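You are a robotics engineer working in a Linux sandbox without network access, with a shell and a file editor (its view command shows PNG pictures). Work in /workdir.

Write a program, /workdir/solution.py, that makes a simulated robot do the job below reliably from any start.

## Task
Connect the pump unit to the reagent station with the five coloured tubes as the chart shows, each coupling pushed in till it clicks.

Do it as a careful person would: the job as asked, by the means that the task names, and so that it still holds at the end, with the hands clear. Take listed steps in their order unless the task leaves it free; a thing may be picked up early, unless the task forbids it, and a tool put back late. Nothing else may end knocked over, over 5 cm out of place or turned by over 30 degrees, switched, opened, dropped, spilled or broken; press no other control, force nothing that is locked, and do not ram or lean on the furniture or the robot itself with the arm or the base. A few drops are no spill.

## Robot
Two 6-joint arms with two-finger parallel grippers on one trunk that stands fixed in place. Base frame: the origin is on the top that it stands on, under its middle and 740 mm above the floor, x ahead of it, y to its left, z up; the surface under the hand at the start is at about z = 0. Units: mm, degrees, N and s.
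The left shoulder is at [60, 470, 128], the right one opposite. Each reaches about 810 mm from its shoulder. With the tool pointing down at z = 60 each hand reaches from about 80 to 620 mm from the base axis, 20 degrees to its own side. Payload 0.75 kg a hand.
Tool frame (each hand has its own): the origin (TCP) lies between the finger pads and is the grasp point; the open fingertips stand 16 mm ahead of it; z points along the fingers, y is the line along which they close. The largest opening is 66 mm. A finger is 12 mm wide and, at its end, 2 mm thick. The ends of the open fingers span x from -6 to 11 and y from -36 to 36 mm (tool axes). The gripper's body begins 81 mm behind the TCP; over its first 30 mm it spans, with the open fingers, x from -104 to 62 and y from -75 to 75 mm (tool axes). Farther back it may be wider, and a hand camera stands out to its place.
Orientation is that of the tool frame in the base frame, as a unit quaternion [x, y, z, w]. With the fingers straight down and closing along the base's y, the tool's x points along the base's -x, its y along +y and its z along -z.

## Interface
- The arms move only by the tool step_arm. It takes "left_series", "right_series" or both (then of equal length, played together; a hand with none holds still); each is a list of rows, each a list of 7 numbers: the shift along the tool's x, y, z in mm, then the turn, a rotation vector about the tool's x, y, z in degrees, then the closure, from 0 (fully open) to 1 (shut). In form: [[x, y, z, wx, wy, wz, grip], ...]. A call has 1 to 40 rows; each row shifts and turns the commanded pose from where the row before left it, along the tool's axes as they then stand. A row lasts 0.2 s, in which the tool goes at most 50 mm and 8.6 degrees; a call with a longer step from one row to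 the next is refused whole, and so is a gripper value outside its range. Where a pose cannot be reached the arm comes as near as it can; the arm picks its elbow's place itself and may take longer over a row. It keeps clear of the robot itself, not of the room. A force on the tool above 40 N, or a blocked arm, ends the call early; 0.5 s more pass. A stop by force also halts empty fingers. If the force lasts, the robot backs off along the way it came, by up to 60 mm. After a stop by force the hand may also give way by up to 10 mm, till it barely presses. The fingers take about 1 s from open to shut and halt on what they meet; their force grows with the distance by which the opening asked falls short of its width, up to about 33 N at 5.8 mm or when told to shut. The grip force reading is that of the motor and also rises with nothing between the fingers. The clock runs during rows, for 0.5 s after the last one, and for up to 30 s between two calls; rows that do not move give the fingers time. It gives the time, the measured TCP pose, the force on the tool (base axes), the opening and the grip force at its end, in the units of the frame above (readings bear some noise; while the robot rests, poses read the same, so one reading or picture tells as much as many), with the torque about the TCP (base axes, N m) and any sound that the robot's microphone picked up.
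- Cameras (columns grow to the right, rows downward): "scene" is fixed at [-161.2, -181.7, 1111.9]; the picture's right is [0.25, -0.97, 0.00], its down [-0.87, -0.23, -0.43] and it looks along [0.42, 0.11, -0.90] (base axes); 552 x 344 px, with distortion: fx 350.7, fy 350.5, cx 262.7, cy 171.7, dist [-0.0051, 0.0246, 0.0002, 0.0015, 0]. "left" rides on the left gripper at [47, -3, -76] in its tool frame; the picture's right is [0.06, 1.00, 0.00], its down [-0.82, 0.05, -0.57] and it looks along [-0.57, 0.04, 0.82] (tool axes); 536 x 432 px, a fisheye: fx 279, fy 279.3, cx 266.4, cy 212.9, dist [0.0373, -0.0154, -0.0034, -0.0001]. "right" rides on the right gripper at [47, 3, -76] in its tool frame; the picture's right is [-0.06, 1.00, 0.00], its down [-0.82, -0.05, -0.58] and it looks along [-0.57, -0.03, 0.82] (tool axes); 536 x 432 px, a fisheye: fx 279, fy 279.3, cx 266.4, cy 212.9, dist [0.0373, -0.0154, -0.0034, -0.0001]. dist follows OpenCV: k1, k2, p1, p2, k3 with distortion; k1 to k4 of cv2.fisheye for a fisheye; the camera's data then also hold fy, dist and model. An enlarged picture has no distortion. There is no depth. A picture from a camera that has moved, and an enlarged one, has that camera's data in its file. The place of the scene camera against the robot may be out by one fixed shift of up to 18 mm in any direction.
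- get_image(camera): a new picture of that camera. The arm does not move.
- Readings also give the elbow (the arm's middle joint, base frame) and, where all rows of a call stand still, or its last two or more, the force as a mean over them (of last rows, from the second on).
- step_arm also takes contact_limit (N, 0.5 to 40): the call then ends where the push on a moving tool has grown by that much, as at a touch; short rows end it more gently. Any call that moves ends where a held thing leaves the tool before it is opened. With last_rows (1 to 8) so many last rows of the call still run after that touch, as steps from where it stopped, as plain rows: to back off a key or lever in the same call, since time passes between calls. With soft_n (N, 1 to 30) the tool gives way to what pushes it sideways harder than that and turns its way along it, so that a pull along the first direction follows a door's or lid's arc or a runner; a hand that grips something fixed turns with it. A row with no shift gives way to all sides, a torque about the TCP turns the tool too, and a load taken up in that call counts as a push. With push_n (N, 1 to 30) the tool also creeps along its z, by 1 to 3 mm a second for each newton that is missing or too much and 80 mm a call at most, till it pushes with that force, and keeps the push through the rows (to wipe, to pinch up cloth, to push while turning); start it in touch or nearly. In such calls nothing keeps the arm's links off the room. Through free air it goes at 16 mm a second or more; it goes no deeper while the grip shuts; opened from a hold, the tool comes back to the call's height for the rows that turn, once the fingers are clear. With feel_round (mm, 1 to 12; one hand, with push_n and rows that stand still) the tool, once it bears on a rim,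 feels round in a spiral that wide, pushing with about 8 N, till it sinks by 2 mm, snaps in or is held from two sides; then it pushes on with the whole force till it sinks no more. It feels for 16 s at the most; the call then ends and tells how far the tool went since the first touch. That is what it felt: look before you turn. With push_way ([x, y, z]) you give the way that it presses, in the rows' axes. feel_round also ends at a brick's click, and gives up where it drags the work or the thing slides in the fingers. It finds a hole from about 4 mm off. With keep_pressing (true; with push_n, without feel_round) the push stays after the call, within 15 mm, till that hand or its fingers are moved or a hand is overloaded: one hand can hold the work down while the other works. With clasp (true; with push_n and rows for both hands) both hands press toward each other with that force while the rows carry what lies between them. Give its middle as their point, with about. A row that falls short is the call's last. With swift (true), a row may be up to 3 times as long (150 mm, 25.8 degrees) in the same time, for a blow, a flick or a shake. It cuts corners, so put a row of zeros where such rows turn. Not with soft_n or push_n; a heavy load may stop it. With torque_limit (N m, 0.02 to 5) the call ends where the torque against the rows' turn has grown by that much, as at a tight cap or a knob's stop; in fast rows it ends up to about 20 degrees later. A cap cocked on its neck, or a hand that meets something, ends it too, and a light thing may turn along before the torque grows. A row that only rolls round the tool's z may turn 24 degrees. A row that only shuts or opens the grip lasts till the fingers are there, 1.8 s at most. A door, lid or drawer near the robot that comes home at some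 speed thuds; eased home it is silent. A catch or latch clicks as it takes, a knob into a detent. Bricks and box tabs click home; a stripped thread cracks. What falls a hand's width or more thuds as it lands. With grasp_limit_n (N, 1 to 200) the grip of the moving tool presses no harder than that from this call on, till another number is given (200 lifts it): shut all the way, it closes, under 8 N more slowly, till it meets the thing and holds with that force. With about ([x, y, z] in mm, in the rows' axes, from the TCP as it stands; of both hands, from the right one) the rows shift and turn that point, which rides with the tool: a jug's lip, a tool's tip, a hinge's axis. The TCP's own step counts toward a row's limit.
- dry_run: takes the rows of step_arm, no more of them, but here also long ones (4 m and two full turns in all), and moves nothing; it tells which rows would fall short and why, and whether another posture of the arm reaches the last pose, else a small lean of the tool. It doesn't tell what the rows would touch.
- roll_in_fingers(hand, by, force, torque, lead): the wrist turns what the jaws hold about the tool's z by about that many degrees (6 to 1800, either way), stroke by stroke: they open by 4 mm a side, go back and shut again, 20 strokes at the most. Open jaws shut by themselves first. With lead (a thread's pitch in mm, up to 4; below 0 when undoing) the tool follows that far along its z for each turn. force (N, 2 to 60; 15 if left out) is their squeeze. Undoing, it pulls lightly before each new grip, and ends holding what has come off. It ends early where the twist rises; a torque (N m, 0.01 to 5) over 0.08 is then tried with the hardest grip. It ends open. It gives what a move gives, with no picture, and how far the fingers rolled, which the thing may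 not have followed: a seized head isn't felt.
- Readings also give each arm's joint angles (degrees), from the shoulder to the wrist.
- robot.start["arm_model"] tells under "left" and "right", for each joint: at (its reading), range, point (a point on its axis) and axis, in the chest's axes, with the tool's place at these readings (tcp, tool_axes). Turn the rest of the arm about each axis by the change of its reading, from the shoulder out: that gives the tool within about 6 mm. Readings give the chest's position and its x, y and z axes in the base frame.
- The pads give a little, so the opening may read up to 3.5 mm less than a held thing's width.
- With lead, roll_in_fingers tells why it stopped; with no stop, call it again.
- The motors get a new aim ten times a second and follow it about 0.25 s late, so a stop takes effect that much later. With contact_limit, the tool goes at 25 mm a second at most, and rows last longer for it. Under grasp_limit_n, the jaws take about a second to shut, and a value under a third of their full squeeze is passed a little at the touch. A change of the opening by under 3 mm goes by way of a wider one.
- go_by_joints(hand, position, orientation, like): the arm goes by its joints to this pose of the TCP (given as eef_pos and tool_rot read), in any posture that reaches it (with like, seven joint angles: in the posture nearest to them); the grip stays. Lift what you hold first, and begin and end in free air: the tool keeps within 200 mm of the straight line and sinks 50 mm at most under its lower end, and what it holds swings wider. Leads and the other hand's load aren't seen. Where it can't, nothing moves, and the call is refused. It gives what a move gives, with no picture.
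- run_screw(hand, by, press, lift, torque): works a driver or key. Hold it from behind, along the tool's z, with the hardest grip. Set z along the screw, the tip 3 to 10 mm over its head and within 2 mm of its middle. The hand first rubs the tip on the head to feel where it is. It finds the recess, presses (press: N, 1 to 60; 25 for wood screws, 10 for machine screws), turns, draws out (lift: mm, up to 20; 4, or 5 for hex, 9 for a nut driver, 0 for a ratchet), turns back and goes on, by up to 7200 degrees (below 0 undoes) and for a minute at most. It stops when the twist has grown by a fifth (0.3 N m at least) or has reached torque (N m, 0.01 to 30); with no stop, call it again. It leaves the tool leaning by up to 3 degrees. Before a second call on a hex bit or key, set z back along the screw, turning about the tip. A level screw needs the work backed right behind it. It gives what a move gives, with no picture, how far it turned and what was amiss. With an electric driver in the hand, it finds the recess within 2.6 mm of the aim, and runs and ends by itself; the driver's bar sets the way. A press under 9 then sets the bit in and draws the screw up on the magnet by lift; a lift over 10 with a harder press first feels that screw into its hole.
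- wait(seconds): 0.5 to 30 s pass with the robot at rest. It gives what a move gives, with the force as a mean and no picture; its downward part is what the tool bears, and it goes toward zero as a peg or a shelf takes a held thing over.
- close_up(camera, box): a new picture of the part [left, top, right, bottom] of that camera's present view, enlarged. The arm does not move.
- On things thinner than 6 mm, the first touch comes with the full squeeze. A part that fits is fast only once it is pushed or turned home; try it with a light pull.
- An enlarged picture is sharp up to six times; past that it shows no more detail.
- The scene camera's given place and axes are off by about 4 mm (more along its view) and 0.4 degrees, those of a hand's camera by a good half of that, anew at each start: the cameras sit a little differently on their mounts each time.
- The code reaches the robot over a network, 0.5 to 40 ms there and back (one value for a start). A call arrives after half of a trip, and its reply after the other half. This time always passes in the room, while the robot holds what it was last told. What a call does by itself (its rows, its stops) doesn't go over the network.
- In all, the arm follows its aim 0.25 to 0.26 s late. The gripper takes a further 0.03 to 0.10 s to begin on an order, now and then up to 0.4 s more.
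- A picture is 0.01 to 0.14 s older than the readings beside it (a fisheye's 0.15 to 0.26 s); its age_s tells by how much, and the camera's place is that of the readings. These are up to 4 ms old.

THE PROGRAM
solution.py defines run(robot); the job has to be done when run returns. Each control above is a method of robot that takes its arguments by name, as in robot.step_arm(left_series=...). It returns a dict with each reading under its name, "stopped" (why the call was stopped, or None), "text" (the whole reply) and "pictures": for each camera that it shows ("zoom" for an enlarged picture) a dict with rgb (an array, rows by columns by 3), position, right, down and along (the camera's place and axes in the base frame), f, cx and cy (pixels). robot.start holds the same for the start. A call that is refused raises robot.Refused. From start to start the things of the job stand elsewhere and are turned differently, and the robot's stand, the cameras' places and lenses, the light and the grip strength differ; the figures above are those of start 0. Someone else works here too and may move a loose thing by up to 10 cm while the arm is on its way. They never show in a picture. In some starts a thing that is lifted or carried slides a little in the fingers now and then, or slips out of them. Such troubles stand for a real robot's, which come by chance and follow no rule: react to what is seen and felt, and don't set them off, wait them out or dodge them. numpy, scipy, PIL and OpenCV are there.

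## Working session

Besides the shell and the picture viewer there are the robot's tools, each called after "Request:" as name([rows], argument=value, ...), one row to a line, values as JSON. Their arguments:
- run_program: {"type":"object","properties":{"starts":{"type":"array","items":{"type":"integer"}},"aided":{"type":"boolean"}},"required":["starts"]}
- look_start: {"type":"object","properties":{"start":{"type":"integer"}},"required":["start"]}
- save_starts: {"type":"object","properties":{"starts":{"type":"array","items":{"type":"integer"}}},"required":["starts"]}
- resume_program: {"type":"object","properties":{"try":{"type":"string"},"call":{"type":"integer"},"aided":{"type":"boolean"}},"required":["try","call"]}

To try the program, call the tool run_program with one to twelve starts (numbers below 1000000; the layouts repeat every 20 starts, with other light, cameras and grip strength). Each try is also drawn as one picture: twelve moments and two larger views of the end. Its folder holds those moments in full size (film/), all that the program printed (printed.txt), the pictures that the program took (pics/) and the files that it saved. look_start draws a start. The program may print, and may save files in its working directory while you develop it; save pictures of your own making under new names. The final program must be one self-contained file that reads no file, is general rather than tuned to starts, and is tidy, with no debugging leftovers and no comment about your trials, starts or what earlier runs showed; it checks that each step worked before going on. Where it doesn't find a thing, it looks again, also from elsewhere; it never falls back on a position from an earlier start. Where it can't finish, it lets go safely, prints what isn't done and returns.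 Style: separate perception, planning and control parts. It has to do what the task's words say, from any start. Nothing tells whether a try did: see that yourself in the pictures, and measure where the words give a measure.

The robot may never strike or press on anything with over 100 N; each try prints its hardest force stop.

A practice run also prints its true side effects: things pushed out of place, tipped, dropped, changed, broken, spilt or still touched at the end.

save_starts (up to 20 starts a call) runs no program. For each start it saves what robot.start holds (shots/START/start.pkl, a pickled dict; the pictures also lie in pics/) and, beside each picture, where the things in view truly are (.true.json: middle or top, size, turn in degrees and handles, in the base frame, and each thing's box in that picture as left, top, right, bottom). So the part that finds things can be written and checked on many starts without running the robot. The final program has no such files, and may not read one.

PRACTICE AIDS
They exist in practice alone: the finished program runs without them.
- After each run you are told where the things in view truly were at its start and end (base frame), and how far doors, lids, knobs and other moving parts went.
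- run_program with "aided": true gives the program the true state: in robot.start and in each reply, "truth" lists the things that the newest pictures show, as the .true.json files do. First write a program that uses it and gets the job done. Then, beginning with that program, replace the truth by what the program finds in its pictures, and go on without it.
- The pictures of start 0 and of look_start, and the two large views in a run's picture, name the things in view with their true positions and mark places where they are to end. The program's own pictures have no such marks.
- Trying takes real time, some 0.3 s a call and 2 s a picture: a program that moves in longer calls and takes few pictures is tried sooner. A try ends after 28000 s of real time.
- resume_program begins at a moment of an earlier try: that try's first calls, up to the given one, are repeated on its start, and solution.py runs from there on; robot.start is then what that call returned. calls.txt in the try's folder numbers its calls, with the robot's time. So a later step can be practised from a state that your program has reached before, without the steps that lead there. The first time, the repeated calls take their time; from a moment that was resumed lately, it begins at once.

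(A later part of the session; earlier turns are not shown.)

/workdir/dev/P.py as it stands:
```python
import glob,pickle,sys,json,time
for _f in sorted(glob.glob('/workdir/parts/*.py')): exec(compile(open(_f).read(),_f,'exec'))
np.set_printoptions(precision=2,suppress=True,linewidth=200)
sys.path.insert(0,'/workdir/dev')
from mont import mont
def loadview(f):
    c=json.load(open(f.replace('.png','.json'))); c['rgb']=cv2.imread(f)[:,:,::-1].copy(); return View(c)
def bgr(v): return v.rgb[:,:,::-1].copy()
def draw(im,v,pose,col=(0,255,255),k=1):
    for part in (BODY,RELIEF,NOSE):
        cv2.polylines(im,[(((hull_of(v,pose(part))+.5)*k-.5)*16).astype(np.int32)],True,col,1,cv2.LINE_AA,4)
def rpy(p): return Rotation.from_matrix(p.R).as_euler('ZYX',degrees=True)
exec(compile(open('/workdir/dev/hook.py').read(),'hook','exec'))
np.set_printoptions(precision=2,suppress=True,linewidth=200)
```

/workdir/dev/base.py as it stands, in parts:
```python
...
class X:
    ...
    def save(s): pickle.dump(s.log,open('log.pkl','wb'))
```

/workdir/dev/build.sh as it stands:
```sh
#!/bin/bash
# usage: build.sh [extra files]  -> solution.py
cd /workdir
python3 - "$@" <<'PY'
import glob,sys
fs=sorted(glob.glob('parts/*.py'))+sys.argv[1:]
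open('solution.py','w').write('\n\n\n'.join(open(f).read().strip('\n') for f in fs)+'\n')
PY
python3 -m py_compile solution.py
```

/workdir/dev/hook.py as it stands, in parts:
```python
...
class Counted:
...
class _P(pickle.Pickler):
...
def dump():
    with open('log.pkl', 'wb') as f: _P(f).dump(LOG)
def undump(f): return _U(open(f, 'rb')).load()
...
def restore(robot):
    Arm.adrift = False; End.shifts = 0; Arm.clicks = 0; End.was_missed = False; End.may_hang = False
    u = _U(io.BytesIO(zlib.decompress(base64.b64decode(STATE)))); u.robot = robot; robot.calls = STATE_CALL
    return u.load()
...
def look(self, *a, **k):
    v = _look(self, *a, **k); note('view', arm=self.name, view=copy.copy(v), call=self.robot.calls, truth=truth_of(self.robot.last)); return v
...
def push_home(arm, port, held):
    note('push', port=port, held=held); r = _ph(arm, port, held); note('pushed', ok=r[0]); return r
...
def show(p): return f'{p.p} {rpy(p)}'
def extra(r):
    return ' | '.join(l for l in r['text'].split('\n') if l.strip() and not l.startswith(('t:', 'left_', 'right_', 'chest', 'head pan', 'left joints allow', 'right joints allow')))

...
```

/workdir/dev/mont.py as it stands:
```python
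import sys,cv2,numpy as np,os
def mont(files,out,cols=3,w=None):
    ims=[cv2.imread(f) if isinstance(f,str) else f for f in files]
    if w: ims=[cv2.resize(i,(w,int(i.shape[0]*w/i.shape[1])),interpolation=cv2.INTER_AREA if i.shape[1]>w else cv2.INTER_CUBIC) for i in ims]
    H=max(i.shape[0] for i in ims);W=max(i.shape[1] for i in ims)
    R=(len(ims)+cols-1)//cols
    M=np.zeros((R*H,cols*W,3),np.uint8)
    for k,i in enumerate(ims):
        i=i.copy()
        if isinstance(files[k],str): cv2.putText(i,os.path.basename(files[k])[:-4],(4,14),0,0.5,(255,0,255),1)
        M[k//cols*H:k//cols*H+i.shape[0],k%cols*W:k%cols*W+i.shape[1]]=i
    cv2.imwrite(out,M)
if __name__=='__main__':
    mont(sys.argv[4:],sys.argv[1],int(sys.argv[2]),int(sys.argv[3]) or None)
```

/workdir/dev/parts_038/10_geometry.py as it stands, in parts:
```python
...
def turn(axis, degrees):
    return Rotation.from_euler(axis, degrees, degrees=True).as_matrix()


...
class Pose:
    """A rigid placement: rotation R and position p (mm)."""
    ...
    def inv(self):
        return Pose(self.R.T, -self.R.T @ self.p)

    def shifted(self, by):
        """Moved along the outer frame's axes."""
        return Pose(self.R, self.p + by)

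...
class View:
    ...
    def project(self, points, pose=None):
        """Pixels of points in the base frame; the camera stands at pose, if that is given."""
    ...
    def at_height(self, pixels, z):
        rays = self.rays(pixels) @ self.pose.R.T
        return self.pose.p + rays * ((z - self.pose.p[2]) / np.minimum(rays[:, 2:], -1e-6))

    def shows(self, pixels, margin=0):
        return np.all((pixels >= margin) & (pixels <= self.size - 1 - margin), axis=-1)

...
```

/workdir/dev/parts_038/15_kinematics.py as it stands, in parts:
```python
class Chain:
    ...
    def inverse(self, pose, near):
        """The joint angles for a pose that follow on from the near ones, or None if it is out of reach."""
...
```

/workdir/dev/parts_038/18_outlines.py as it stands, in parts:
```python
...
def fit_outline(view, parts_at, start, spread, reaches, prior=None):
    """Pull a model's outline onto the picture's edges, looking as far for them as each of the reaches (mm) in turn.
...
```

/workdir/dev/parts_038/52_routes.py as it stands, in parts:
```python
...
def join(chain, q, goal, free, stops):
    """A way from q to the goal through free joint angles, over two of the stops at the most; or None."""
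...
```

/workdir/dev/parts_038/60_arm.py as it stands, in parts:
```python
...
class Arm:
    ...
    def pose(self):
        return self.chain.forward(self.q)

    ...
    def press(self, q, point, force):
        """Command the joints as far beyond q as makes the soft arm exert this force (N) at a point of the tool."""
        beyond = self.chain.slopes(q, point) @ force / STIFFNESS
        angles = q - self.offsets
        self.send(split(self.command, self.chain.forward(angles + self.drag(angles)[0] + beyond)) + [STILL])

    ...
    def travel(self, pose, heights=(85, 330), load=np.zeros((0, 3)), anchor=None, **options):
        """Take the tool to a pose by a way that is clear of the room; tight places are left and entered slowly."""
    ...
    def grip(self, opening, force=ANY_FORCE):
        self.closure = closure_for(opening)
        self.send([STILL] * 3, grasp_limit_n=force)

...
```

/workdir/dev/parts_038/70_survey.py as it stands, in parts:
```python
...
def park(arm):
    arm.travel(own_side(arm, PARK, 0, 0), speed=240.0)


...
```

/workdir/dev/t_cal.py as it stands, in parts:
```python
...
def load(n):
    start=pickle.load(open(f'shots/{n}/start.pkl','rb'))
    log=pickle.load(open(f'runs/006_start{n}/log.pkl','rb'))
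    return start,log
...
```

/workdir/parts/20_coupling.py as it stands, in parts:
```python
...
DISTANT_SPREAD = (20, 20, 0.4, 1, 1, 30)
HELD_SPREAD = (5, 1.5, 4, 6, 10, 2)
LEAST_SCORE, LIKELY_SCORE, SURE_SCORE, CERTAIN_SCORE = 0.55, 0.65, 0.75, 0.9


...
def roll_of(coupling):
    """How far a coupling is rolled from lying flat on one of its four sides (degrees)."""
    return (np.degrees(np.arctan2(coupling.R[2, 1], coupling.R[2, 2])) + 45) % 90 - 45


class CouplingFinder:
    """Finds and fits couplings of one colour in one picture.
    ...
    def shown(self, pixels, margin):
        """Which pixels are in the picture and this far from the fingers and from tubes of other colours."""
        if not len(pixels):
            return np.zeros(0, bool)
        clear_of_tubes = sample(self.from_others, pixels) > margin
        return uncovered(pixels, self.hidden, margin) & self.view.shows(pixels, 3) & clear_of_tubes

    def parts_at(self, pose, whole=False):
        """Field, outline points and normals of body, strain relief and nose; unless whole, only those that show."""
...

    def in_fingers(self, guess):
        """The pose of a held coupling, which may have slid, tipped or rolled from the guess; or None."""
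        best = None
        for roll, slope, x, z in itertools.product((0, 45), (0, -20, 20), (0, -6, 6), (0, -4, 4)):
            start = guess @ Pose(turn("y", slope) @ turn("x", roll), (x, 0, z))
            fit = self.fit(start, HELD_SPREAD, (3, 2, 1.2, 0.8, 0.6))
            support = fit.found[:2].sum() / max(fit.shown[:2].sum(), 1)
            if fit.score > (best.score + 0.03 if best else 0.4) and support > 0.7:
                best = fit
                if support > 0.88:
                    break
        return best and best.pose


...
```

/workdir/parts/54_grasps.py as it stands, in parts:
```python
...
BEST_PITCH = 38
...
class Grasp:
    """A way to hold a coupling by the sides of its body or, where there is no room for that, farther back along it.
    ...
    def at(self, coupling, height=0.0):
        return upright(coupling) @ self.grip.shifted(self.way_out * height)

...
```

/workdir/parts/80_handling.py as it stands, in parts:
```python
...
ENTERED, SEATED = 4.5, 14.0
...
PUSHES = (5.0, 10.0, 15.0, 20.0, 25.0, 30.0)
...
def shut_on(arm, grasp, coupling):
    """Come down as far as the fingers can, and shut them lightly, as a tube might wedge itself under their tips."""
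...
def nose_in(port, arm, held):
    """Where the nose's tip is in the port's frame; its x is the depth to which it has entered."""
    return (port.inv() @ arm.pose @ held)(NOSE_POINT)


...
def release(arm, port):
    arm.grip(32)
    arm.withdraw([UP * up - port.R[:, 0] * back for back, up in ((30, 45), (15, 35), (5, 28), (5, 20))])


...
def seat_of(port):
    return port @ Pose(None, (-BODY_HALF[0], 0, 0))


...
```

View /workdir/v/a.png

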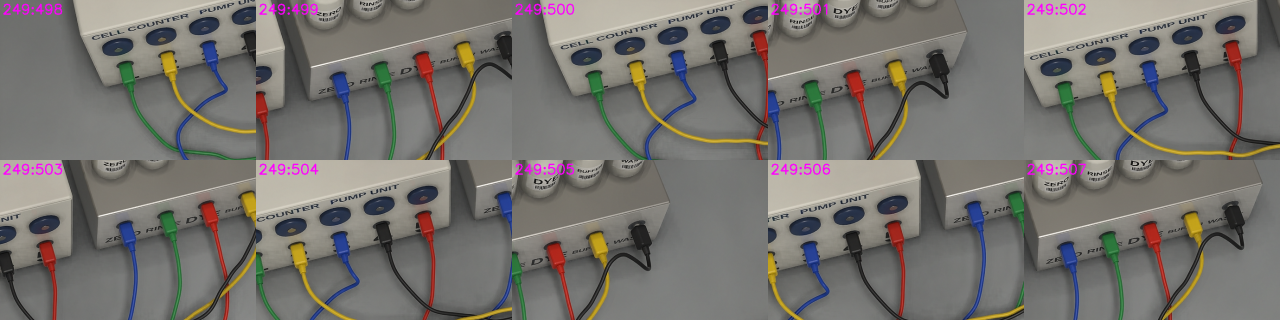

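```bash
cd /workdir && grep -n "class Overhead" -A40 parts/*.py | cut -d- -f3- | cut -c1-140 | head -60; ls -d runs/03[1-9]_* | wc -l; for d in runs/0[23]*; do [ -f $d/log.pkl ] && echo -n "$(basename $d) "; done; cat parts/52_routes.py
```

```text
parts/70_survey.py:52:class Overhead:
    """The fixed scene camera."""

    def __init__(self, robot):
        self.robot = robot
        self.lens = View(robot.start["pictures"]["scene"])
        self.given = self.pose = self.lens.pose

    def look(self, at):
        """A picture enlarged to these points."""
        box = self.lens.box_round(self.lens.project(at, self.pose), 0)
        view = View(self.robot.close_up(camera="scene", box=box)["pictures"]["zoom"])
        view.in_lens = self.given.inv() @ view.pose
        view.pose = self.pose @ view.in_lens
        return view

    def tiles(self):
        tile = np.array([(0, 0, 0), (310, 0, 0), (0, 380, 0), (310, 380, 0)])
        return [self.look(tile + (x, y, 0)) for x in (-40, 210) for y in (-510, -190, 130)]


def look_round(arm, lookouts, calibration):
    """Take pictures from the lookouts; the fingers in them show how the camera sits on the hand."""
    views = []
    for lookout in lookouts:
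        arm.travel(own_side(arm, *lookout))
        views.append(arm.look())
    park(arm)
    shifts = [shift for shift in map(fingertip_shift, views) if shift is not None]
    if shifts:
        arm.camera = arm.camera.shifted(-np.median(shifts, axis=0))
    for view in views:
        view.pose = view.tool @ arm.camera @ view.in_lens
        calibration.add_view(view, arm)


def survey(arms, overhead, room):
    """Look at the table from above and with both hands, and work out where everything truly stands.

    Gives the calibration, and a picture of each unit's face."""
    calibration = Calibration(arms, overhead.given)
54
021_start11 022_start11 023_start101 023_start103 023_start109 023_start112 023_start113 023_start114 023_start115 023_start116 023_start119 024_start113 025_start120 025_start122 025_start124 025_start125 025_start126 025_start127 025_start128 025_start131 025_start132 025_start133 025_start137 025_start138 026_start137 027_start137 028_start140 028_start141 028_start143 028_start145 028_start147 028_start148 028_start149 028_start150 028_start151 028_start153 028_start155 028_start157 029_start140 031_start160 031_start162 031_start164 031_start165 031_start168 031_start169 031_start172 031_start174 031_start175 031_start176 031_start177 031_start179 032_start169 034_start180 035_start180 035_start200 035_start205 035_start207 036_start180 037_start212 037_start215 037_start217 037_start220 037_start227 037_start228 039_start229 039_start231 039_start247 039_start249 039_start251 # ---------------------------------------------------------------- planning: ways for an arm

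JOINT_MARGIN = 9.0
ROUTE_MARGIN = 10.0
TIGHT, STEP_OUT = 6.0, 15.0
LEASH = 490.0
LEVER = np.array([5.0, 6.0, 5.0, 2.0, 3.0, 1.0])


class Blocked(Exception):
    """A move cannot be made, or was stopped on its way."""


def postures(chain, pose):
    """The joint angles for a pose with the elbow up and the wrist bent down, or None."""
    wrist = pose((0, 0, -200)) - chain.points[0]
    swing = np.sign(chain.axes[0, 2]) * np.degrees(np.arctan2(wrist[1], wrist[0]))
    for spin in (0, 120, -120):
        q = chain.inverse(pose, (swing, 10, 110, 0, 70, spin))
        if q is not None:
            q = wrap(q)
            if q[4] > 12 and abs(q[3]) < 100 and chain.allows(q, JOINT_MARGIN):
                return q
    return None


def straight(chain, q, pose):
    """Joint angles along the straight line from q to a pose, or None if the arm cannot follow it."""
    start, path = chain.forward(q), [q]
    step = start.step_to(pose)
    count = int(max(1, np.ceil(np.linalg.norm(step[:3]) / 15), np.ceil(np.linalg.norm(step[3:]) / 6)))
    for k in range(1, count + 1):
        q = chain.inverse(start.nudged(step * k / count), q)
        if q is None or not chain.allows(q, JOINT_MARGIN - 3) or np.abs(q - path[-1]).max() > 25:
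            return None
        path.append(q)
    return path


def apart(a, b):
    """Roughly how far the arm moves between two sets of joint angles (mm)."""
    return np.linalg.norm((b - a) * LEVER)


def swept(a, b):
    """Joint angles along the even turn of all joints from a to b."""
    return list(np.linspace(a, b, int(np.ceil(apart(a, b) / 18)) + 2))


def step_out(room, chain, q, hand):
    """Where the arm has little room at q, the joint angles a short step away at which it has the most; else q."""
    if room.clearance(chain, q, hand) > TIGHT:
        return q
    steps = [unit(np.array(step, float)) for step in itertools.product((-1, 0, 1), (-1, 0, 1), (0, 1)) if any(step)]
    ways = [straight(chain, q, chain.forward(q).shifted(STEP_OUT * step)) for step in steps]
    return max([q, *(way[-1] for way in ways if way)], key=lambda at: room.clearance(chain, at, hand))


def join(chain, q, goal, free, stops):
    """A way from q to the goal through free joint angles, over two of the stops at the most; or None."""
    def leg(a, b):
        for path in (straight(chain, a, chain.forward(b)), swept(a, b)):
            if path and np.abs(path[-1] - b).max() < 1 and all(map(free, path)):
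                return path
        return None

    direct = leg(q, goal)
    if direct:
        return direct
    outs, backs = [], []
    for stop in sorted(filter(free, stops()), key=lambda stop: apart(q, stop) + apart(stop, goal)):
        out, back = leg(q, stop), leg(stop, goal)
        if out and back:
            return out + back[1:]
        outs += [out] * bool(out)
        backs += [back] * bool(back)
    for out, back in itertools.product(outs[:8], backs[:8]):
        middle = leg(out[-1], back[0])
        if middle:
            return out + middle[1:] + back[1:]
    return None


def route(room, chain, q, goal, hand, heights, anchor=None):
    """A way from q to the goal's joint angles that is clear of the room and keeps the tool within these heights.

    It comes as close to things as its ends do only near those ends, if that can be helped.
    With an anchor, where the other end of a carried tube is fixed, it also leaves that tube slack."""
    start, end = chain.forward(q), chain.forward(goal)
    low, high = min(heights[0], start.p[2] - 2, end.p[2] - 2), max(heights[1], start.p[2] + 5, end.p[2] + 5)
    ends = [(at, room.clearance(chain, at, hand) - 1) for at in (q, goal)]
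    leash = anchor is not None and max(LEASH, *(np.linalg.norm(pose.p - anchor) + 5 for pose in (start, end)))

    def free(widening, at):
        place = chain.forward(at).p
        slack = anchor is None or np.linalg.norm(place - anchor) < leash
        margin = min(ROUTE_MARGIN, *(room_there + widening * apart(at, there) for there, room_there in ends))
        return slack and low < place[2] < high and room.clearance(chain, at, hand) > margin

    @functools.cache
    def stops():
        places = itertools.product((170, 230, 290, 360), np.sign(chain.points[0, 1]) * np.array([60, 180, 300, 440]),
                                   np.linspace(low + 15, high - 15, 3))
        poses = itertools.product((chain.forward((q + goal) / 2).R, start.R, end.R), places)
        return [stop for stop in (postures(chain, Pose(*pose)) for pose in poses) if stop is not None]

    for widening in (0.1, 0.03, 0.0):
        way = join(chain, q, goal, functools.partial(free, widening), stops)
        if way:
            return way
    raise Blocked(f"no clear way to {end.p.round()}")
```

```bash
cd /workdir && cat > dev/mkinsp.py <<'EOF'
# collect the final inspection views of dev runs
exec(open('/workdir/dev/P.py').read())
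import os
out=[]
for d in sorted(glob.glob('runs/0[23]*')):
    if not os.path.exists(d+'/log.pkl') or d[5:8]<'025': continue
    try: L=undump(d+'/log.pkl')
    except Exception as x: print(d,x); continue
    J=[e for e in L if e['kind']=='job']
    if not J or 'open: []' not in open(d+'/printed.txt').read(): continue
    V=[e for e in L if e['kind']=='view'][-10:]
    if any(e['arm'] for e in V): print(d,'hand views'); continue
    for e,(colour,arm,port,_) in zip(V,J[0]['ends']):
        out.append((d[5:],e['call'],colour,arm,port,e['view']))
with open('dev/insp.pkl','wb') as f: _P(f).dump(out)
print(len(out))
EOF
python3 dev/mkinsp.py
cat > dev/t70.py <<'EOF'
exec(open('/workdir/dev/P.py').read())
S=undump('dev/insp.pkl')
from multiprocessing import Pool
def one(k):
    run,call,colour,arm,port,view=S[k]
    f=CouplingFinder(view,colour); seat=seat_of(port)
    def parts(pose):
        out=[]
        for field,points,normals in f.parts_at(pose)[:2]:
            keep=points[:,0]<4
            out.append((field,points[keep],normals[keep]))
        return out
    best=None
    for x in (0,-4):
        for roll in (0,22,45,-22):
            fit=fit_outline(view,parts,seat@Pose(turn('x',roll),(x,0,0)),(8,2,0.1,30,1,1.5),(3,2,1.2,0.8,0.6))
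            sc=fit.found.sum()/max(fit.shown.sum(),1)
            if best is None or sc>best[0]: best=(sc,fit)
    p=seat.inv()@best[1].pose
    return np.r_[p.p,roll_of(p),best[0],best[1].shown.sum()]
with Pool(8) as P: R=np.array(P.map(one,range(len(S))))
np.save('dev/insp.npy',R)
np.set_printoptions(precision=1,linewidth=200,suppress=True)
for k in range(0,len(S),10):
    r=R[k:k+10]; print(S[k][0],r[0::2,0],r[1::2,0],'sc',(r[:,4]*100).astype(int).min())
EOF
nproc; time python3 dev/t70.py
```

```text
runs/025_start122 hand views
runs/025_start124 hand views
runs/025_start125 hand views
runs/025_start126 hand views
runs/025_start127 hand views
runs/025_start128 hand views
runs/025_start131 hand views
runs/025_start132 hand views
runs/025_start138 hand views
390
2
025_start133 [3.4 2.9 3.1 3.1 3.3] [3.7 2.8 3.6 3.1 3.6] sc 87
028_start140 [1.2 0.6 1.  1.1 1.5] [-0.1 -0.  -0.3  0.3  0.3] sc 95
028_start141 [ 1.9  2.1  1.5 -0.   2. ] [2.1 2.4 2.1 2.7 2.3] sc 76
028_start143 [ 0.7  0.7  0.6  0.7 -0.1] [ 0.9 -0.3  0.7 -1.1  0.5] sc 74
028_start145 [1.2 0.9 1.1 1.8 0.9] [1.9 1.6 1.7 1.6 1.3] sc 85
028_start147 [0.8 0.8 1.1 0.8 0.8] [ 1.2  1.  -3.7  0.9  1.4] sc 97
028_start148 [-0.3 -0.2  0.1  0.   0.5] [2.4 2.3 2.4 2.1 2.6] sc 73
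028_start149 [-1.8 -1.4 -0.9 -0.9 -1.1] [-0.6 -0.7 -0.8 -0.  -1. ] sc 97
028_start150 [1.8 2.5 2.6 2.7 3.7] [2.7 2.5 2.8 2.6 3. ] sc 90
028_start151 [ 1.4  0.8  0.1 -0.2 -0.6] [ 0.3  0.7 -0.6  1.1  0.7] sc 90
028_start153 [4.1 3.5 3.2 3.1 2.9] [3.4 2.9 2.4 3.1 3.6] sc 95
028_start155 [2.6 2.  2.2 2.4 2.9] [3.9 3.4 3.8 2.6 4.1] sc 91
028_start157 [0.8 0.4 0.9 0.3 1.3] [0.8 1.2 0.8 0.4 1.1] sc 90
031_start160 [0.6 0.3 0.6 0.4 1. ] [ 0.  -0.1  0.1  0.3  0.6] sc 89
031_start162 [ 0.4  0.  -0.4 -0.5 -0.5] [-0.1 -0.2 -0.5 -0.2 -0.1] sc 95
031_start164 [ 1.5  0.4  0.3  0.2 -0. ] [ 0.  -0.1 -0.4  0.1 -0.4] sc 84
031_start165 [1.9 1.5 1.3 1.7 0.7] [ 0.9 -0.7  1.2 -1.2 -0.7] sc 80
031_start168 [0.6 0.6 0.7 0.7 0.6] [1.8 1.2 1.5 1.6 1.8] sc 90
031_start172 [ 0.6  0.5  0.3 -0.6  0.4] [ 0.4 -0.2  0.3  0.4  0.5] sc 91
031_start174 [1.2 1.  1.3 1.5 1.8] [1.2 0.7 1.5 1.2 1.1] sc 90
031_start175 [2.  1.7 2.  2.3 2.7] [3.2 2.8 3.5 3.3 3.4] sc 87
031_start176 [ 1.7  0.3  0.  -0.6 -0.8] [ 0.  -0.2 -0.  -0.5 -0.2] sc 88
031_start177 [0.8 0.4 0.6 0.4 0.8] [ 0.9  0.4  0.9 -0.5  0.9] sc 85
031_start179 [ 0.8  0.6  0.3  0.1 -0.2] [-0.3 -0.6 -0.4 -0.3 -0.1] sc 92
035_start180 [0.7 0.6 0.2 0.4 0.2] [ 0.3 -0.2  0.4  0.6  0.8] sc 87
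035_start200 [0.6 0.8 1.  0.3 0.7] [-1.8 -1.3 -2.2 -0.7 -1.3] sc 88
035_start205 [2.1 1.8 2.  2.  3.4] [2.6 1.8 2.7 1.7 2. ] sc 92
035_start207 [1.4 1.1 1.2 1.1 1.7] [1.9 0.8 2.2 0.5 2. ] sc 89
037_start212 [0.6 0.8 0.9 1.  1.1] [ 1.2 -0.5  1.8 -1.3  0.4] sc 95
037_start215 [0.4 0.1 1.  1.6 3.1] [2.4 2.2 1.8 2.1 1.8] sc 91
037_start217 [0.8 0.2 0.3 0.2 0.5] [1.6 1.8 1.  1.7 1.9] sc 89
037_start220 [1.3 1.1 1.3 1.5 1.5] [-0.2 -0.2 -0.3  0.2  0.3] sc 86
037_start227 [1.5 1.5 1.6 1.6 1.8] [1.5 1.2 1.5 0.3 1.4] sc 95
037_start228 [2.3 1.7 1.4 1.2 1. ] [0.9 0.4 1.2 0.1 0.7] sc 94
039_start229 [ 0.4 -0.3  0.1  0.1  0.4] [-0.5  0.1  0.   0.3  0.2] sc 92
039_start231 [1.1 0.5 1.  0.9 1.3] [0.6 0.3 0.5 0.8 0.8] sc 95
039_start247 [1.9 1.9 2.  2.2 1.8] [1.8 1.6 2.2 1.6 1.4] sc 94
039_start249 [0.7 0.3 0.5 0.1 0.3] [-0.  -0.5  0.3 -3.9 -0.3] sc 91
039_start251 [1.4 0.8 0.6 0.7 0.6] [0.4 0.6 0.5 1.2 0.8] sc 91
real	0m28.530s
user	0m54.609s
sys	0m0.815s
```

```bash
cd /workdir && ls runs/028_start147 | grep -v ck_; cat runs/028_start147/printed.txt | tail -5; python3 dev/story.py runs/028_start147 | cut -c1-170 | tail -16
cat > dev/t71.py <<'EOF'
exec(open('/workdir/dev/P.py').read())
from multiprocessing import Pool
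def depth(view,colour,port):
    f=CouplingFinder(view,colour); seat=seat_of(port)
    def parts(pose):
        return [(field,points[points[:,0]<4],normals[points[:,0]<4]) for field,points,normals in f.parts_at(pose)[:2]]
    fits=[fit_outline(view,parts,seat@Pose(turn('x',roll),(x,0,0)),(8,2,0.1,30,1,1.5),(3,2,1.2,0.8,0.6)) for x in (2,-3) for roll in (0,45)]
    fit=max(fits,key=lambda fit:fit.found.sum()/max(fit.shown.sum(),1))
    return (seat.inv()@fit.pose).p[0], fit.found.sum()/max(fit.shown.sum(),1)
def run(d):
    L=undump('runs/'+d+'/log.pkl'); J=[e for e in L if e['kind']=='job'][0]
    plugged=[]; rows={}; cur=None
    for e in L:
        if e['kind']=='pick': cur=(e['colour'],e['arm'])
        if e['kind']=='pushed' and e['ok']: plugged.append([x for x in J['ends'] if x[:2]==cur][0])
        if e['kind']=='view' and not e['arm']:
            v=e['view']
            for colour,arm,port,_ in plugged:
                px=v.project(port([(-45,0,0),(5,0,0),(-20,20,0),(-20,-20,0)]))
                if v.shows(px,3).all():
                    r=rows.setdefault((colour,arm),[])
                    if r and e['call']-r[-1][0]<12 and e['call']<L[-1].get('call',0)-10: continue
                    r.append((e['call'],*depth(v,colour,port)))
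    return d,rows
with Pool(2) as P:
    for d,rows in P.imap(run,sys.argv[1:]):
        print(d)
        for k,r in rows.items(): print('  ',k[0],k[1][0],' '.join(f'{x:.1f}'+('?' if s<0.8 else '') for c,x,s in r))
EOF
time python3 dev/t71.py 028_start147 039_start249 037_start212 028_start141
```

```text
calls.txt
film
film.png
log.pkl
pics
printed.txt
solution.py
Trouble with the red coupling for the station: stopped in row 3 (right hand): the held thing left the tool; the commanded pose is now the measured one
Trouble with the yellow coupling for the station: stopped in row 5 (right hand): the held thing left the tool; the commanded pose is now the measured one
open: []
#39 r red [344 -270 -78] -> [344 -269 7 / -80 -1 1] (15, 20, 0, 15, -21) shift !49 stopped in row 3 (right hand): the held thing left the tool; the commanded pose 
#59 l black [344 227 87] -> [343 225 10 / 92 -6 -10] (0, -38, 1, 15, -21) shift w7.6
#77 l black [248 224 69] -> [226 242 8 / 97 -1 -1] (38, 0, 0, 25, -1) D w14.8 | *14.4 ok
#111 r black [322 -369 -93] -> [320 -367 4 / -94 -2 1] (-15, 0, 0, 25, -1) shift w15.1
#124 r black [262 -364 -74] -> [264 -368 6 / -89 -1 -0] (38, 0, 0, 25, -1) D w15.1 | *12.8 ok
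#158 l red [320 262 80] -> [315 259 8 / 81 -1 -2] (-15, -20, 0, 25, -1) shift w15.1
#174 l red [256 242 81] -> [256 245 9 / 88 -1 -1] (38, 0, 0, 25, -1) D w14.9 | *14.9 ok
#204 r red [244 -331 -69] -> [244 -330 6 / -69 4 -0] (38, 0, 0, 25, -1) D w15.1 | *13.7 ok
#235 r blue [184 -234 -71] -> [184 -234 8 / -72 0 0] (38, 0, 0, 25, -1) D w14.9 | *13.7 ok
#267 l blue [200 333 99] -> [199 331 9 / 100 -0 -1] (38, 0, 0, 25, -1) D w15.0 | *13.5 ok
#301 r green [159 -266 -84] -> [159 -267 8 / -84 0 0] (38, 0, 0, 25, -1) D w15.1 | *13.7 ok
#336 l green [158 300 77] -> [159 298 9 / 77 -0 -1] (38, 0, 0, 25, -1) D w14.9 | *13.8 ok
#372 l yellow [99 312 85] -> [100 310 8 / 85 -0 -1] (38, 10, 0, 25, -1) D w15.2 | *13.4 ok
#405 r yellow [46 -267 -100] -> [47 -267 8 / -101 1 0] (38, -20, 0, 25, -1) D w15.0
#422 r yellow [247 -264 -1] -> [229 -272 10 / -50 -1 0] (38, 0, 0, 25, -1) D !431 stopped in row 5 (right hand): the held thing left the tool; the commanded pose 
#441 r yellow [230 -275 -50] -> [229 -273 10 / -50 -2 0] (38, 0, 0, 25, -1) D w14.9 | *12.6 ok
028_start147
   black l 1.7 1.4 1.5 1.4 1.3 1.2 1.2 1.2 1.2 1.3 0.8 0.8 0.7
   black r 1.2 1.2 1.4 1.2 1.2 1.2 1.2 1.2 1.1 1.0 0.9 0.9
   red l 1.4 1.4 1.3 1.3 1.3 1.3 1.3 1.3 0.9 0.8
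   red r 2.0 1.9 1.9 1.9 1.9 1.9 1.9 1.4 1.4 1.4 1.4
   blue r 1.6 1.5 1.5 1.5 1.4 1.5 -3.7 -3.6 -3.6
   blue l 1.4 1.4 1.5 1.4 1.4 1.1 1.1 1.1
   green r 1.6 1.4 1.5 1.4 1.2 1.2 1.2
   green l 1.1 1.1 1.2 0.8 0.9 0.9
   yellow l 1.1 0.9 0.8 0.8 0.8
   yellow r 1.0 1.0 1.0 1.0
039_start249
   red r 1.1 1.0 0.5 0.5 0.5 0.6 0.8 0.8 0.8 0.8 0.8 -0.3 -0.3 -0.2 -0.4 -0.3
   green l 1.5 1.6 1.5 1.6 1.7 1.6 1.5 1.4 1.6 1.5 0.7 0.6 0.6
   green r 0.9 0.8 1.1 1.0 0.8 0.9 1.0 1.0 1.0 -0.0 0.0 0.1 0.1
   blue l 1.2 1.2 1.2 1.1 1.2 1.1 1.1 1.2 0.5 0.4 0.5 0.4 0.4
   red l 0.7 0.8 0.8 0.7 0.8 0.7 0.7 0.1 0.1 0.1 0.1
   black r -0.4 -0.4 -0.4 -0.4 -0.5 -3.8 -3.9 -3.9 -3.9
   blue r 1.2 1.2 1.1 1.2 1.1 0.2 0.3 0.4 0.3
   yellow l 0.9 0.9 0.8 0.8 0.4 0.3 0.4 0.3
   black l 0.5 0.5 0.4 0.2 0.3 0.1 0.1
   yellow r -0.5 -0.5 -0.5 -0.5
037_start212
   black l 1.5 1.7 1.6 1.6 1.6 1.5 1.5 1.6 1.5 0.9 1.0 0.9
   red l 1.6 1.4 1.4 1.4 1.4 1.4 1.3 1.3 1.0 1.0
   red r 0.9 0.9 0.8 0.8 0.7 0.7 0.7 0.3 0.3 0.4
   green l 1.1 1.1 1.0 1.0 1.0 1.0 0.6 0.7 0.7
   black r -1.1 -1.1 -1.1 -1.1 -1.1 -1.3 -1.3
   blue l 1.4 1.4 1.4 1.3 1.1 0.9 1.1 0.9
   green r 1.3 1.3 1.3 1.2 1.1 1.2
   yellow l 1.0 1.1 0.7 0.8 0.8 0.8
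   blue r -5.0 1.8 1.8
   yellow r -0.5 -0.5 -0.3 -0.4
028_start141
   red l 3.2 3.1 3.1 3.1 3.1 3.0 3.0 3.0 2.9 1.8 2.0
   red r 3.3 3.3 3.3 3.3 3.2 3.1 3.1 -2.6 2.3 2.3 2.3
   blue l 2.6 2.4 2.3 2.2 2.2 2.1 2.1 1.6 1.5 1.4 1.6
   black l 3.3 3.2 3.2 3.1 3.2 3.2 2.1? 2.1? 2.2?
   black r 3.0 2.9 3.0 2.9 2.9 2.7 2.7
   blue r 2.5 2.5 2.5 2.4 2.0 2.1
   green l 2.4 2.2 2.3 1.9 1.9 2.0
   green r 2.3 2.4 2.1 2.1 2.0
   yellow r 2.7 2.4 2.3 2.3
   yellow l 2.1 2.1 2.0
real	0m12.475s
user	0m23.099s
sys	0m0.433s
```

```bash
cd /workdir && cat dev/state.sh && dev/state.sh runs/039_start249 497 && cat > dev/e4.py <<'EOF'
def run(robot):
    robot = Counted(robot)
    job = restore(robot)
    try:
        for colour, out in (('black', 4), ('green', 0)):
            end = [e for e in job.ends if e.colour == colour and e.arm.name == 'right'][0]
            arm, port = end.arm, end.port
            coupling, grasp = seat_of(port) @ Pose(None, (-5, 0, 0)), Grasp(BEST_PITCH, 0, False, 34)
            arm.travel(grasp.at(coupling, 25), opening=grasp.opening)
            arm.look(coupling.p, 90)
            shut_on(arm, grasp, coupling)
            arm.grip(0)
            held = arm.pose.inv() @ seat_of(port) @ Pose(None, (-out, 0, 0))
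            print(colour, 'width', arm.opening, 'off', (grasp.at(coupling).inv() @ arm.pose).p)
            arm.look(coupling.p, 90)
            inward = port.R[:, 0]
            for force in PUSHES:
                d = nose_in(port, arm, held)
                q = arm.chain.inverse(arm.pose.shifted(inward * min(5.0, SEATED - d[0])), arm.q)
                clicks = arm.clicks
                arm.press(q, port.p, inward * force)
                print('push', force, nose_in(port, arm, held), robot.last['right_wrist_force'], extra(robot.last))
                if arm.clicks > clicks: break
            home = arm.q
            for force in (5, 10, 14, 18, 22, 26, 30):
                arm.press(home, port.p, -inward * force)
                print('pull', force, nose_in(port, arm, held), robot.last['right_wrist_force'], extra(robot.last))
                if nose_in(port, arm, held)[0] < 10: break
            print(push_home(arm, port, held))
            release(arm, port); park(arm)
    finally:
        dump()
EOF
dev/build.sh dev/hook.py dev/state.py dev/e4.py
```

```text
#!/bin/bash
# usage: state.sh run_folder call -> dev/state.py
python3 - "$1" "$2" <<'PY'
import sys,base64,zlib
b=open(f'{sys.argv[1]}/ck_{sys.argv[2]}.pkl','rb').read()
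open('/workdir/dev/state.py','w').write(f'STATE_CALL = {sys.argv[2]}\nSTATE = {base64.b64encode(zlib.compress(b))!r}\n')
PY
```

Request:
resume_program(try="039_start249", call=497)

```text
start 249: the program ran to its end; ended at 906 s after 57 calls; force stops 0; side effects: none; picture: runs/040_start249/film.png
truly, at the start (base frame, mm): blue tube middle [268.0, 58.0, 5.0]; blue coupling middle [296.0, 344.0, 8.0], turned -6.0 degrees; blue coupling middle [190.0, -216.0, 8.0], turned 155.0 degrees; green tube middle [218.0, -135.0, 4.0]; green coupling middle [229.0, 152.0, 8.0], turned 29.0 degrees; green coupling middle [229.0, -422.0, 8.0], turned -87.0 degrees; red tube middle [208.0, 64.0, 4.0]; red coupling middle [157.0, 347.0, 8.0], turned 134.0 degrees; red coupling middle [265.0, -218.0, 9.0], turned -75.0 degrees; yellow tube middle [70.0, -12.0, 3.0]; yellow coupling middle [114.0, 271.0, 8.0], turned 69.0 degrees; yellow coupling middle [33.0, -297.0, 8.0], turned -34.0 degrees; black tube middle [92.0, 60.0, 4.0]; black coupling middle [13.0, 336.0, 8.0], turned -47.0 degrees; black coupling middle [146.0, -222.0, 8.0], turned -56.0 degrees
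truly, at the end (base frame, mm): blue tube middle [192.0, 50.0, 26.0]; blue coupling middle [298.0, 110.0, 60.0], turned -90.0 degrees; blue coupling middle [298.0, -102.0, 60.0], turned -123.0 degrees; green tube middle [189.0, 26.0, 24.0]; green coupling middle [298.0, 218.0, 60.0], turned 2.0 degrees; green coupling middle [298.0, -156.0, 59.0], turned -166.0 degrees; red tube middle [167.0, -82.0, 24.0]; red coupling middle [298.0, 2.0, 60.0], turned 33.0 degrees; red coupling middle [298.0, -210.0, 60.0], turned 175.0 degrees; yellow tube middle [199.0, -49.0, 39.0]; yellow coupling middle [298.0, 164.0, 60.0], turned -72.0 degrees; yellow coupling middle [298.0, -264.0, 60.0], turned -145.0 degrees; black tube middle [210.0, -127.0, 50.0]; black coupling middle [298.0, 56.0, 60.0], turned -4.0 degrees; black coupling middle [297.0, -318.0, 60.0], turned -173.0 degrees
black width 15.1 off [ 1.2 -0.2  1.1]
push 5.0 [11.1  0.1  0.1] [-12.3, -2.5, 3.0] 
push 10.0 [12.6 -0.1 -0.1] [-12.0, -1.9, -1.5] 
push 15.0 [12.9 -0.   0.2] [-11.8, -0.4, -5.3] 
push 20.0 [13.8  0.2  0.7] [-21.9, -0.6, 0.0] 
push 25.0 [13.9  0.4  0.8] [-28.8, -2.9, -0.2] 
push 30.0 [14.1  0.3  0.9] [-34.2, -4.0, 0.1] 
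pull 5 [14.   0.5  0.9] [-1.1, -2.1, 4.1] 
pull 10 [14.   0.6  0.9] [5.7, -0.6, 3.8] 
pull 14 [13.9  0.5  0.8] [9.5, -1.3, 5.1] 
pull 18 [13.   0.5  0.8] [11.3, -0.9, 5.5] 
pull 22 [11.   0.6 -0.2] [11.7, -1.5, 8.5] 
pull 26 [ 8.8  0.7 -1.8] [9.6, -3.6, 10.1] 
(np.True_, np.float64(13.262310086441913))
green width 14.8 off [ 1.  -0.7  1.1]
push 5.0 [14.   0.   0.1] [-5.3, -0.1, -1.4] 
push 10.0 [14.1 -0.   0.2] [-9.4, 2.5, 0.2] 
push 15.0 [14.1 -0.2  0.3] [-15.6, 1.4, -1.9] 
push 20.0 [14.2 -0.2  0.4] [-19.4, 0.7, -1.3] 
push 25.0 [14.4 -0.1  0.6] [-23.6, 2.6, -3.1] 
push 30.0 [14.7  0.1  0.9] [-31.1, 1.1, 0.7] 
pull 5 [14.4  0.6  0.4] [5.7, 1.7, 1.0] 
pull 10 [14.4  0.5  0.2] [9.7, 0.3, 1.3] 
pull 14 [13.   0.7  0.1] [10.4, 0.6, 1.8] 
pull 18 [ 6.4  1.2 -1.7] [7.1, -2.9, 5.6] 
(np.True_, np.float64(13.918195420149255))
```

```bash
cd /workdir && python3 - <<'EOF'
import re
p='parts/20_coupling.py'; s=open(p).read()
s=s.replace("HELD_SPREAD = (5, 1.5, 4, 6, 10, 2)\n","HELD_SPREAD = (5, 1.5, 4, 6, 10, 2)\nPLUGGED_SPREAD = (8, 2, 0.1, 30, 1, 2)\n")
s=s.replace('''    def in_fingers(self, guess):''','''    def ahead_of(self, pose):
        """How far ahead of a pose a coupling on the same axis lies, judged by its rear; None if that does not show."""
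        def rear_at(at):
            return [(field, points[points[:, 0] < 4], normals[points[:, 0] < 4])
                    for field, points, normals in self.parts_at(at)]

        starts = [pose @ Pose(turn("x", roll), (x, 0, 0)) for x in (2, -3, -8, -13) for roll in (0, 45)]
        fits = [fit_outline(self.view, rear_at, start, PLUGGED_SPREAD, (3, 2, 1.2, 0.8, 0.6)) for start in starts]
        best = max(fits, key=lambda fit: fit.found.sum() / (fit.shown.sum() + 10))
        return pose.inv()(best.pose.p)[0] if best.found.sum() > LIKELY_SCORE * (best.shown.sum() + 10) else None

    def in_fingers(self, guess):''')
open(p,'w').write(s)
EOF
cat > dev/t72.py <<'EOF'
exec(open('/workdir/dev/P.py').read())
S=undump('dev/insp.pkl')
from multiprocessing import Pool
def one(k):
    run,call,colour,arm,port,view=S[k]
    r=[CouplingFinder(view,colour).ahead_of(seat_of(port)@Pose(None,(s,0,0))) for s in (0,9)]
    # empty place: between two ports / wrong colour
    e=CouplingFinder(view,colour).ahead_of(seat_of(port)@Pose(None,(0,27,0)))
    return [np.nan if x is None else x for x in (*r,e)]
with Pool(2) as P: R=np.array(P.map(one,range(len(S))))
old=np.load('dev/insp.npy')
print('none',np.isnan(R).sum(0),'of',len(R))
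for k in range(len(S)):
    if not abs(R[k,0]-old[k,0])<0.7 or not abs(R[k,1]+9-R[k,0])<1 or not np.isnan(R[k,2]): print(S[k][:4],R[k],old[k,[0,4,5]])
EOF
time python3 dev/t72.py
```

```text
none [  2   0 390] of 390
('028_start140', 454, 'green', 'right') [-0.14 -8.04   nan] [-0.09  1.   76.  ]
('028_start141', 411, 'black', 'left') [  nan -2.32   nan] [-0.02  0.76 67.  ]
('028_start141', 414, 'red', 'right') [  2.27 -11.85    nan] [ 2.26  1.   64.  ]
('028_start143', 445, 'black', 'left') [  nan -8.28   nan] [ 0.69  0.74 62.  ]
('028_start145', 494, 'black', 'left') [ 1.78 -3.15   nan] [ 1.79  0.85 61.  ]
('028_start147', 479, 'red', 'right') [-2.81 -7.56   nan] [ 1.41  1.   67.  ]
('028_start148', 515, 'red', 'right') [ 0.35 -6.36   nan] [ 2.64  1.   66.  ]
('031_start160', 458, 'black', 'left') [ 0.42 -7.03   nan] [ 0.39  0.9  79.  ]
('031_start164', 482, 'black', 'right') [-2.04 -8.93   nan] [ 0.07  1.   76.  ]
('031_start165', 468, 'black', 'left') [ 1.72 -3.39   nan] [ 1.72  0.81 63.  ]
('031_start172', 508, 'black', 'left') [ 0.37 -8.63   nan] [-0.6   0.93 74.  ]
('031_start176', 403, 'yellow', 'left') [ -3.24 -12.2     nan] [ 0.25  1.   72.  ]
('031_start177', 457, 'green', 'left') [ 0.71 -6.35   nan] [ 0.81  0.86 71.  ]
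('031_start179', 423, 'green', 'right') [-6.72 -9.27   nan] [-0.27  1.   65.  ]
('031_start179', 430, 'red', 'left') [-1.02 -8.59   nan] [-0.15  1.   64.  ]
('035_start207', 546, 'yellow', 'left') [ 0.04 -7.85   nan] [ 1.13  1.   73.  ]
('037_start215', 379, 'green', 'right') [ 3.93 -5.15   nan] [ 2.36  1.   61.  ]
('037_start217', 409, 'red', 'right') [ 2.55 -7.95   nan] [ 1.93  1.   67.  ]
('037_start220', 451, 'red', 'right') [-2.64 -8.7    nan] [ 0.28  1.   69.  ]
('039_start229', 442, 'black', 'left') [ 0.4  -6.03   nan] [ 0.11  0.93 71.  ]
('039_start231', 440, 'black', 'left') [ 0.82 -6.67   nan] [ 0.89  0.96 73.  ]
('039_start231', 442, 'red', 'left') [ 1.29 -6.66   nan] [ 1.33  0.96 74.  ]
('039_start249', 499, 'green', 'right') [-2.07 -9.02   nan] [-0.02  0.99 72.  ]
('039_start249', 501, 'yellow', 'right') [-3.42 -9.53   nan] [-0.52  1.   73.  ]
real	1m0.321s
user	1m55.354s
sys	0m1.672s
```

```bash
cd /workdir && cat > dev/t73.py <<'EOF'
exec(open('/workdir/dev/P.py').read())
S=undump('dev/insp.pkl'); out=[]
for run,call in (('028_start147',479),('031_start179',423),('039_start249',501),('028_start141',411),('031_start176',403),('028_start143',445)):
    _,_,colour,arm,port,view=[s for s in S if s[:2]==(run,call)][0]
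    f=CouplingFinder(view,colour); pose=seat_of(port)
    def rear_at(at): return [(field, points[points[:, 0] < 4], normals[points[:, 0] < 4]) for field, points, normals in f.parts_at(at)]
    starts = [pose @ Pose(turn("x", roll), (x, 0, 0)) for x in (2, -3, -8, -13) for roll in (0, 45)]
    fits = [fit_outline(view, rear_at, start, PLUGGED_SPREAD, (3, 2, 1.2, 0.8, 0.6)) for start in starts]
    print(run,call,colour)
    for t in sorted(fits,key=lambda fit: -fit.found.sum() / (fit.shown.sum() + 10))[:4]:
        r=pose.inv()@t.pose; print('  ',r.p,rpy(r).round(),t.found,t.shown,pose.inv()(view.at_height(view.project(t.pose.p[None]),pose.p[2])))
    best=max(fits,key=lambda fit: fit.found.sum() / (fit.shown.sum() + 10))
    k=4; im=cv2.resize(bgr(view),None,fx=k,fy=k,interpolation=cv2.INTER_CUBIC); draw(im,view,best.pose,(255,0,255),k)
    c=(view.project(pose((-8,0,0))[None])[0]*k).astype(int); out.append(im[max(c[1]-200,0):c[1]+200,c[0]-200:c[0]+200])
mont(out,'v/a.png',6,210)
EOF
python3 dev/t73.py
```

```text
028_start147 479 red
   [-2.81  0.59  6.13] [ 0.  0. 84.] [48 21  0] [48 21  0] [[ 1.77 -1.58 -0.  ]]
   [ 1.41 -1.56  0.12] [ 0.  0. -5.] [47 20  0] [47 20  0] [[ 1.5 -1.6 -0. ]]
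   [ 1.41 -1.56  0.12] [ 0.  0. -5.] [47 20  0] [47 20  0] [[ 1.5 -1.6 -0. ]]
   [ 1.41 -1.56  0.12] [ 0.  0. -5.] [47 20  0] [47 20  0] [[ 1.49 -1.6  -0.  ]]
031_start179 423 green
   [-6.72  0.38  8.95] [ 0.  1. 87.] [47 19  0] [47 19  0] [[ 0.11 -1.66 -0.  ]]
   [-0.27 -1.72  0.04] [ 0.  0. -1.] [46 19  0] [46 19  0] [[-0.24 -1.73 -0.  ]]
   [-0.27 -1.72  0.03] [ 0.  0. -1.] [46 19  0] [46 19  0] [[-0.25 -1.73 -0.  ]]
   [-0.26 -1.73  0.02] [ 0.  0. -1.] [46 19  0] [46 19  0] [[-0.24 -1.73 -0.  ]]
039_start249 501 yellow
   [-3.42  0.02  6.93] [ 0.  1. 89.] [49 25  0] [49 25  0] [[-0.46 -2.02  0.  ]]
   [-0.53 -2.04  0.01] [ 0.  0. -0.] [48 25  0] [48 25  0] [[-0.52 -2.05  0.  ]]
   [-0.52 -2.05 -0.  ] [ 0.  0. -0.] [48 25  0] [48 25  0] [[-0.52 -2.05  0.  ]]
   [-0.51 -2.05 -0.02] [0. 0. 0.] [48 25  0] [48 25  0] [[-0.52 -2.05  0.  ]]
028_start141 411 black
   [2.05 0.91 0.12] [-1. -0.  7.] [32 12  0] [44 16  0] [[2.15 0.93 0.  ]]
   [ 0.77 -0.38 -0.25] [-2.  2. 34.] [17  8  0] [43 14  0] [[ 0.55 -0.43  0.  ]]
   [-4.45 -0.65  0.17] [  0.  -0. -14.] [20  6  0] [45 16  0] [[-4.3  -0.61  0.  ]]
   [ 0.98 -0.37 -0.27] [-2.  1. 35.] [17  8  0] [44 15  0] [[ 0.74 -0.42  0.  ]]
031_start176 403 yellow
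   [-3.24  3.91  6.79] [-0.  0. 61.] [38 24  0] [48 24  0] [[0.31 2.13 0.  ]]
   [-3.19  3.9   6.78] [-0.  0. 61.] [37 24  0] [48 24  0] [[0.36 2.12 0.  ]]
   [ 3.6  -1.61 -6.34] [-4. -3. 82.] [35 24  0] [48 24  0] [[0.28 0.07 0.  ]]
   [ 0.57  0.45 -0.31] [ -4.  -0. -17.] [35 24  0] [48 24  0] [[0.41 0.53 0.  ]]
028_start143 445 black
   [0.69 1.72 0.22] [-0. -0.  8.] [31 15  0] [46 16  0] [[ 0.89  1.76 -0.  ]]
   [-0.51 -0.06 -0.11] [-3.  2. 46.] [17 10  0] [43 16  0] [[-0.61 -0.08 -0.  ]]
   [-0.58 -0.07 -0.02] [-3.  2. 45.] [16 10  0] [44 15  0] [[-0.6  -0.07 -0.  ]]
   [-5.49 -1.01  0.21] [ -3.   0. -13.] [20  7  0] [45 17  0] [[-5.3  -0.97 -0.  ]]
```

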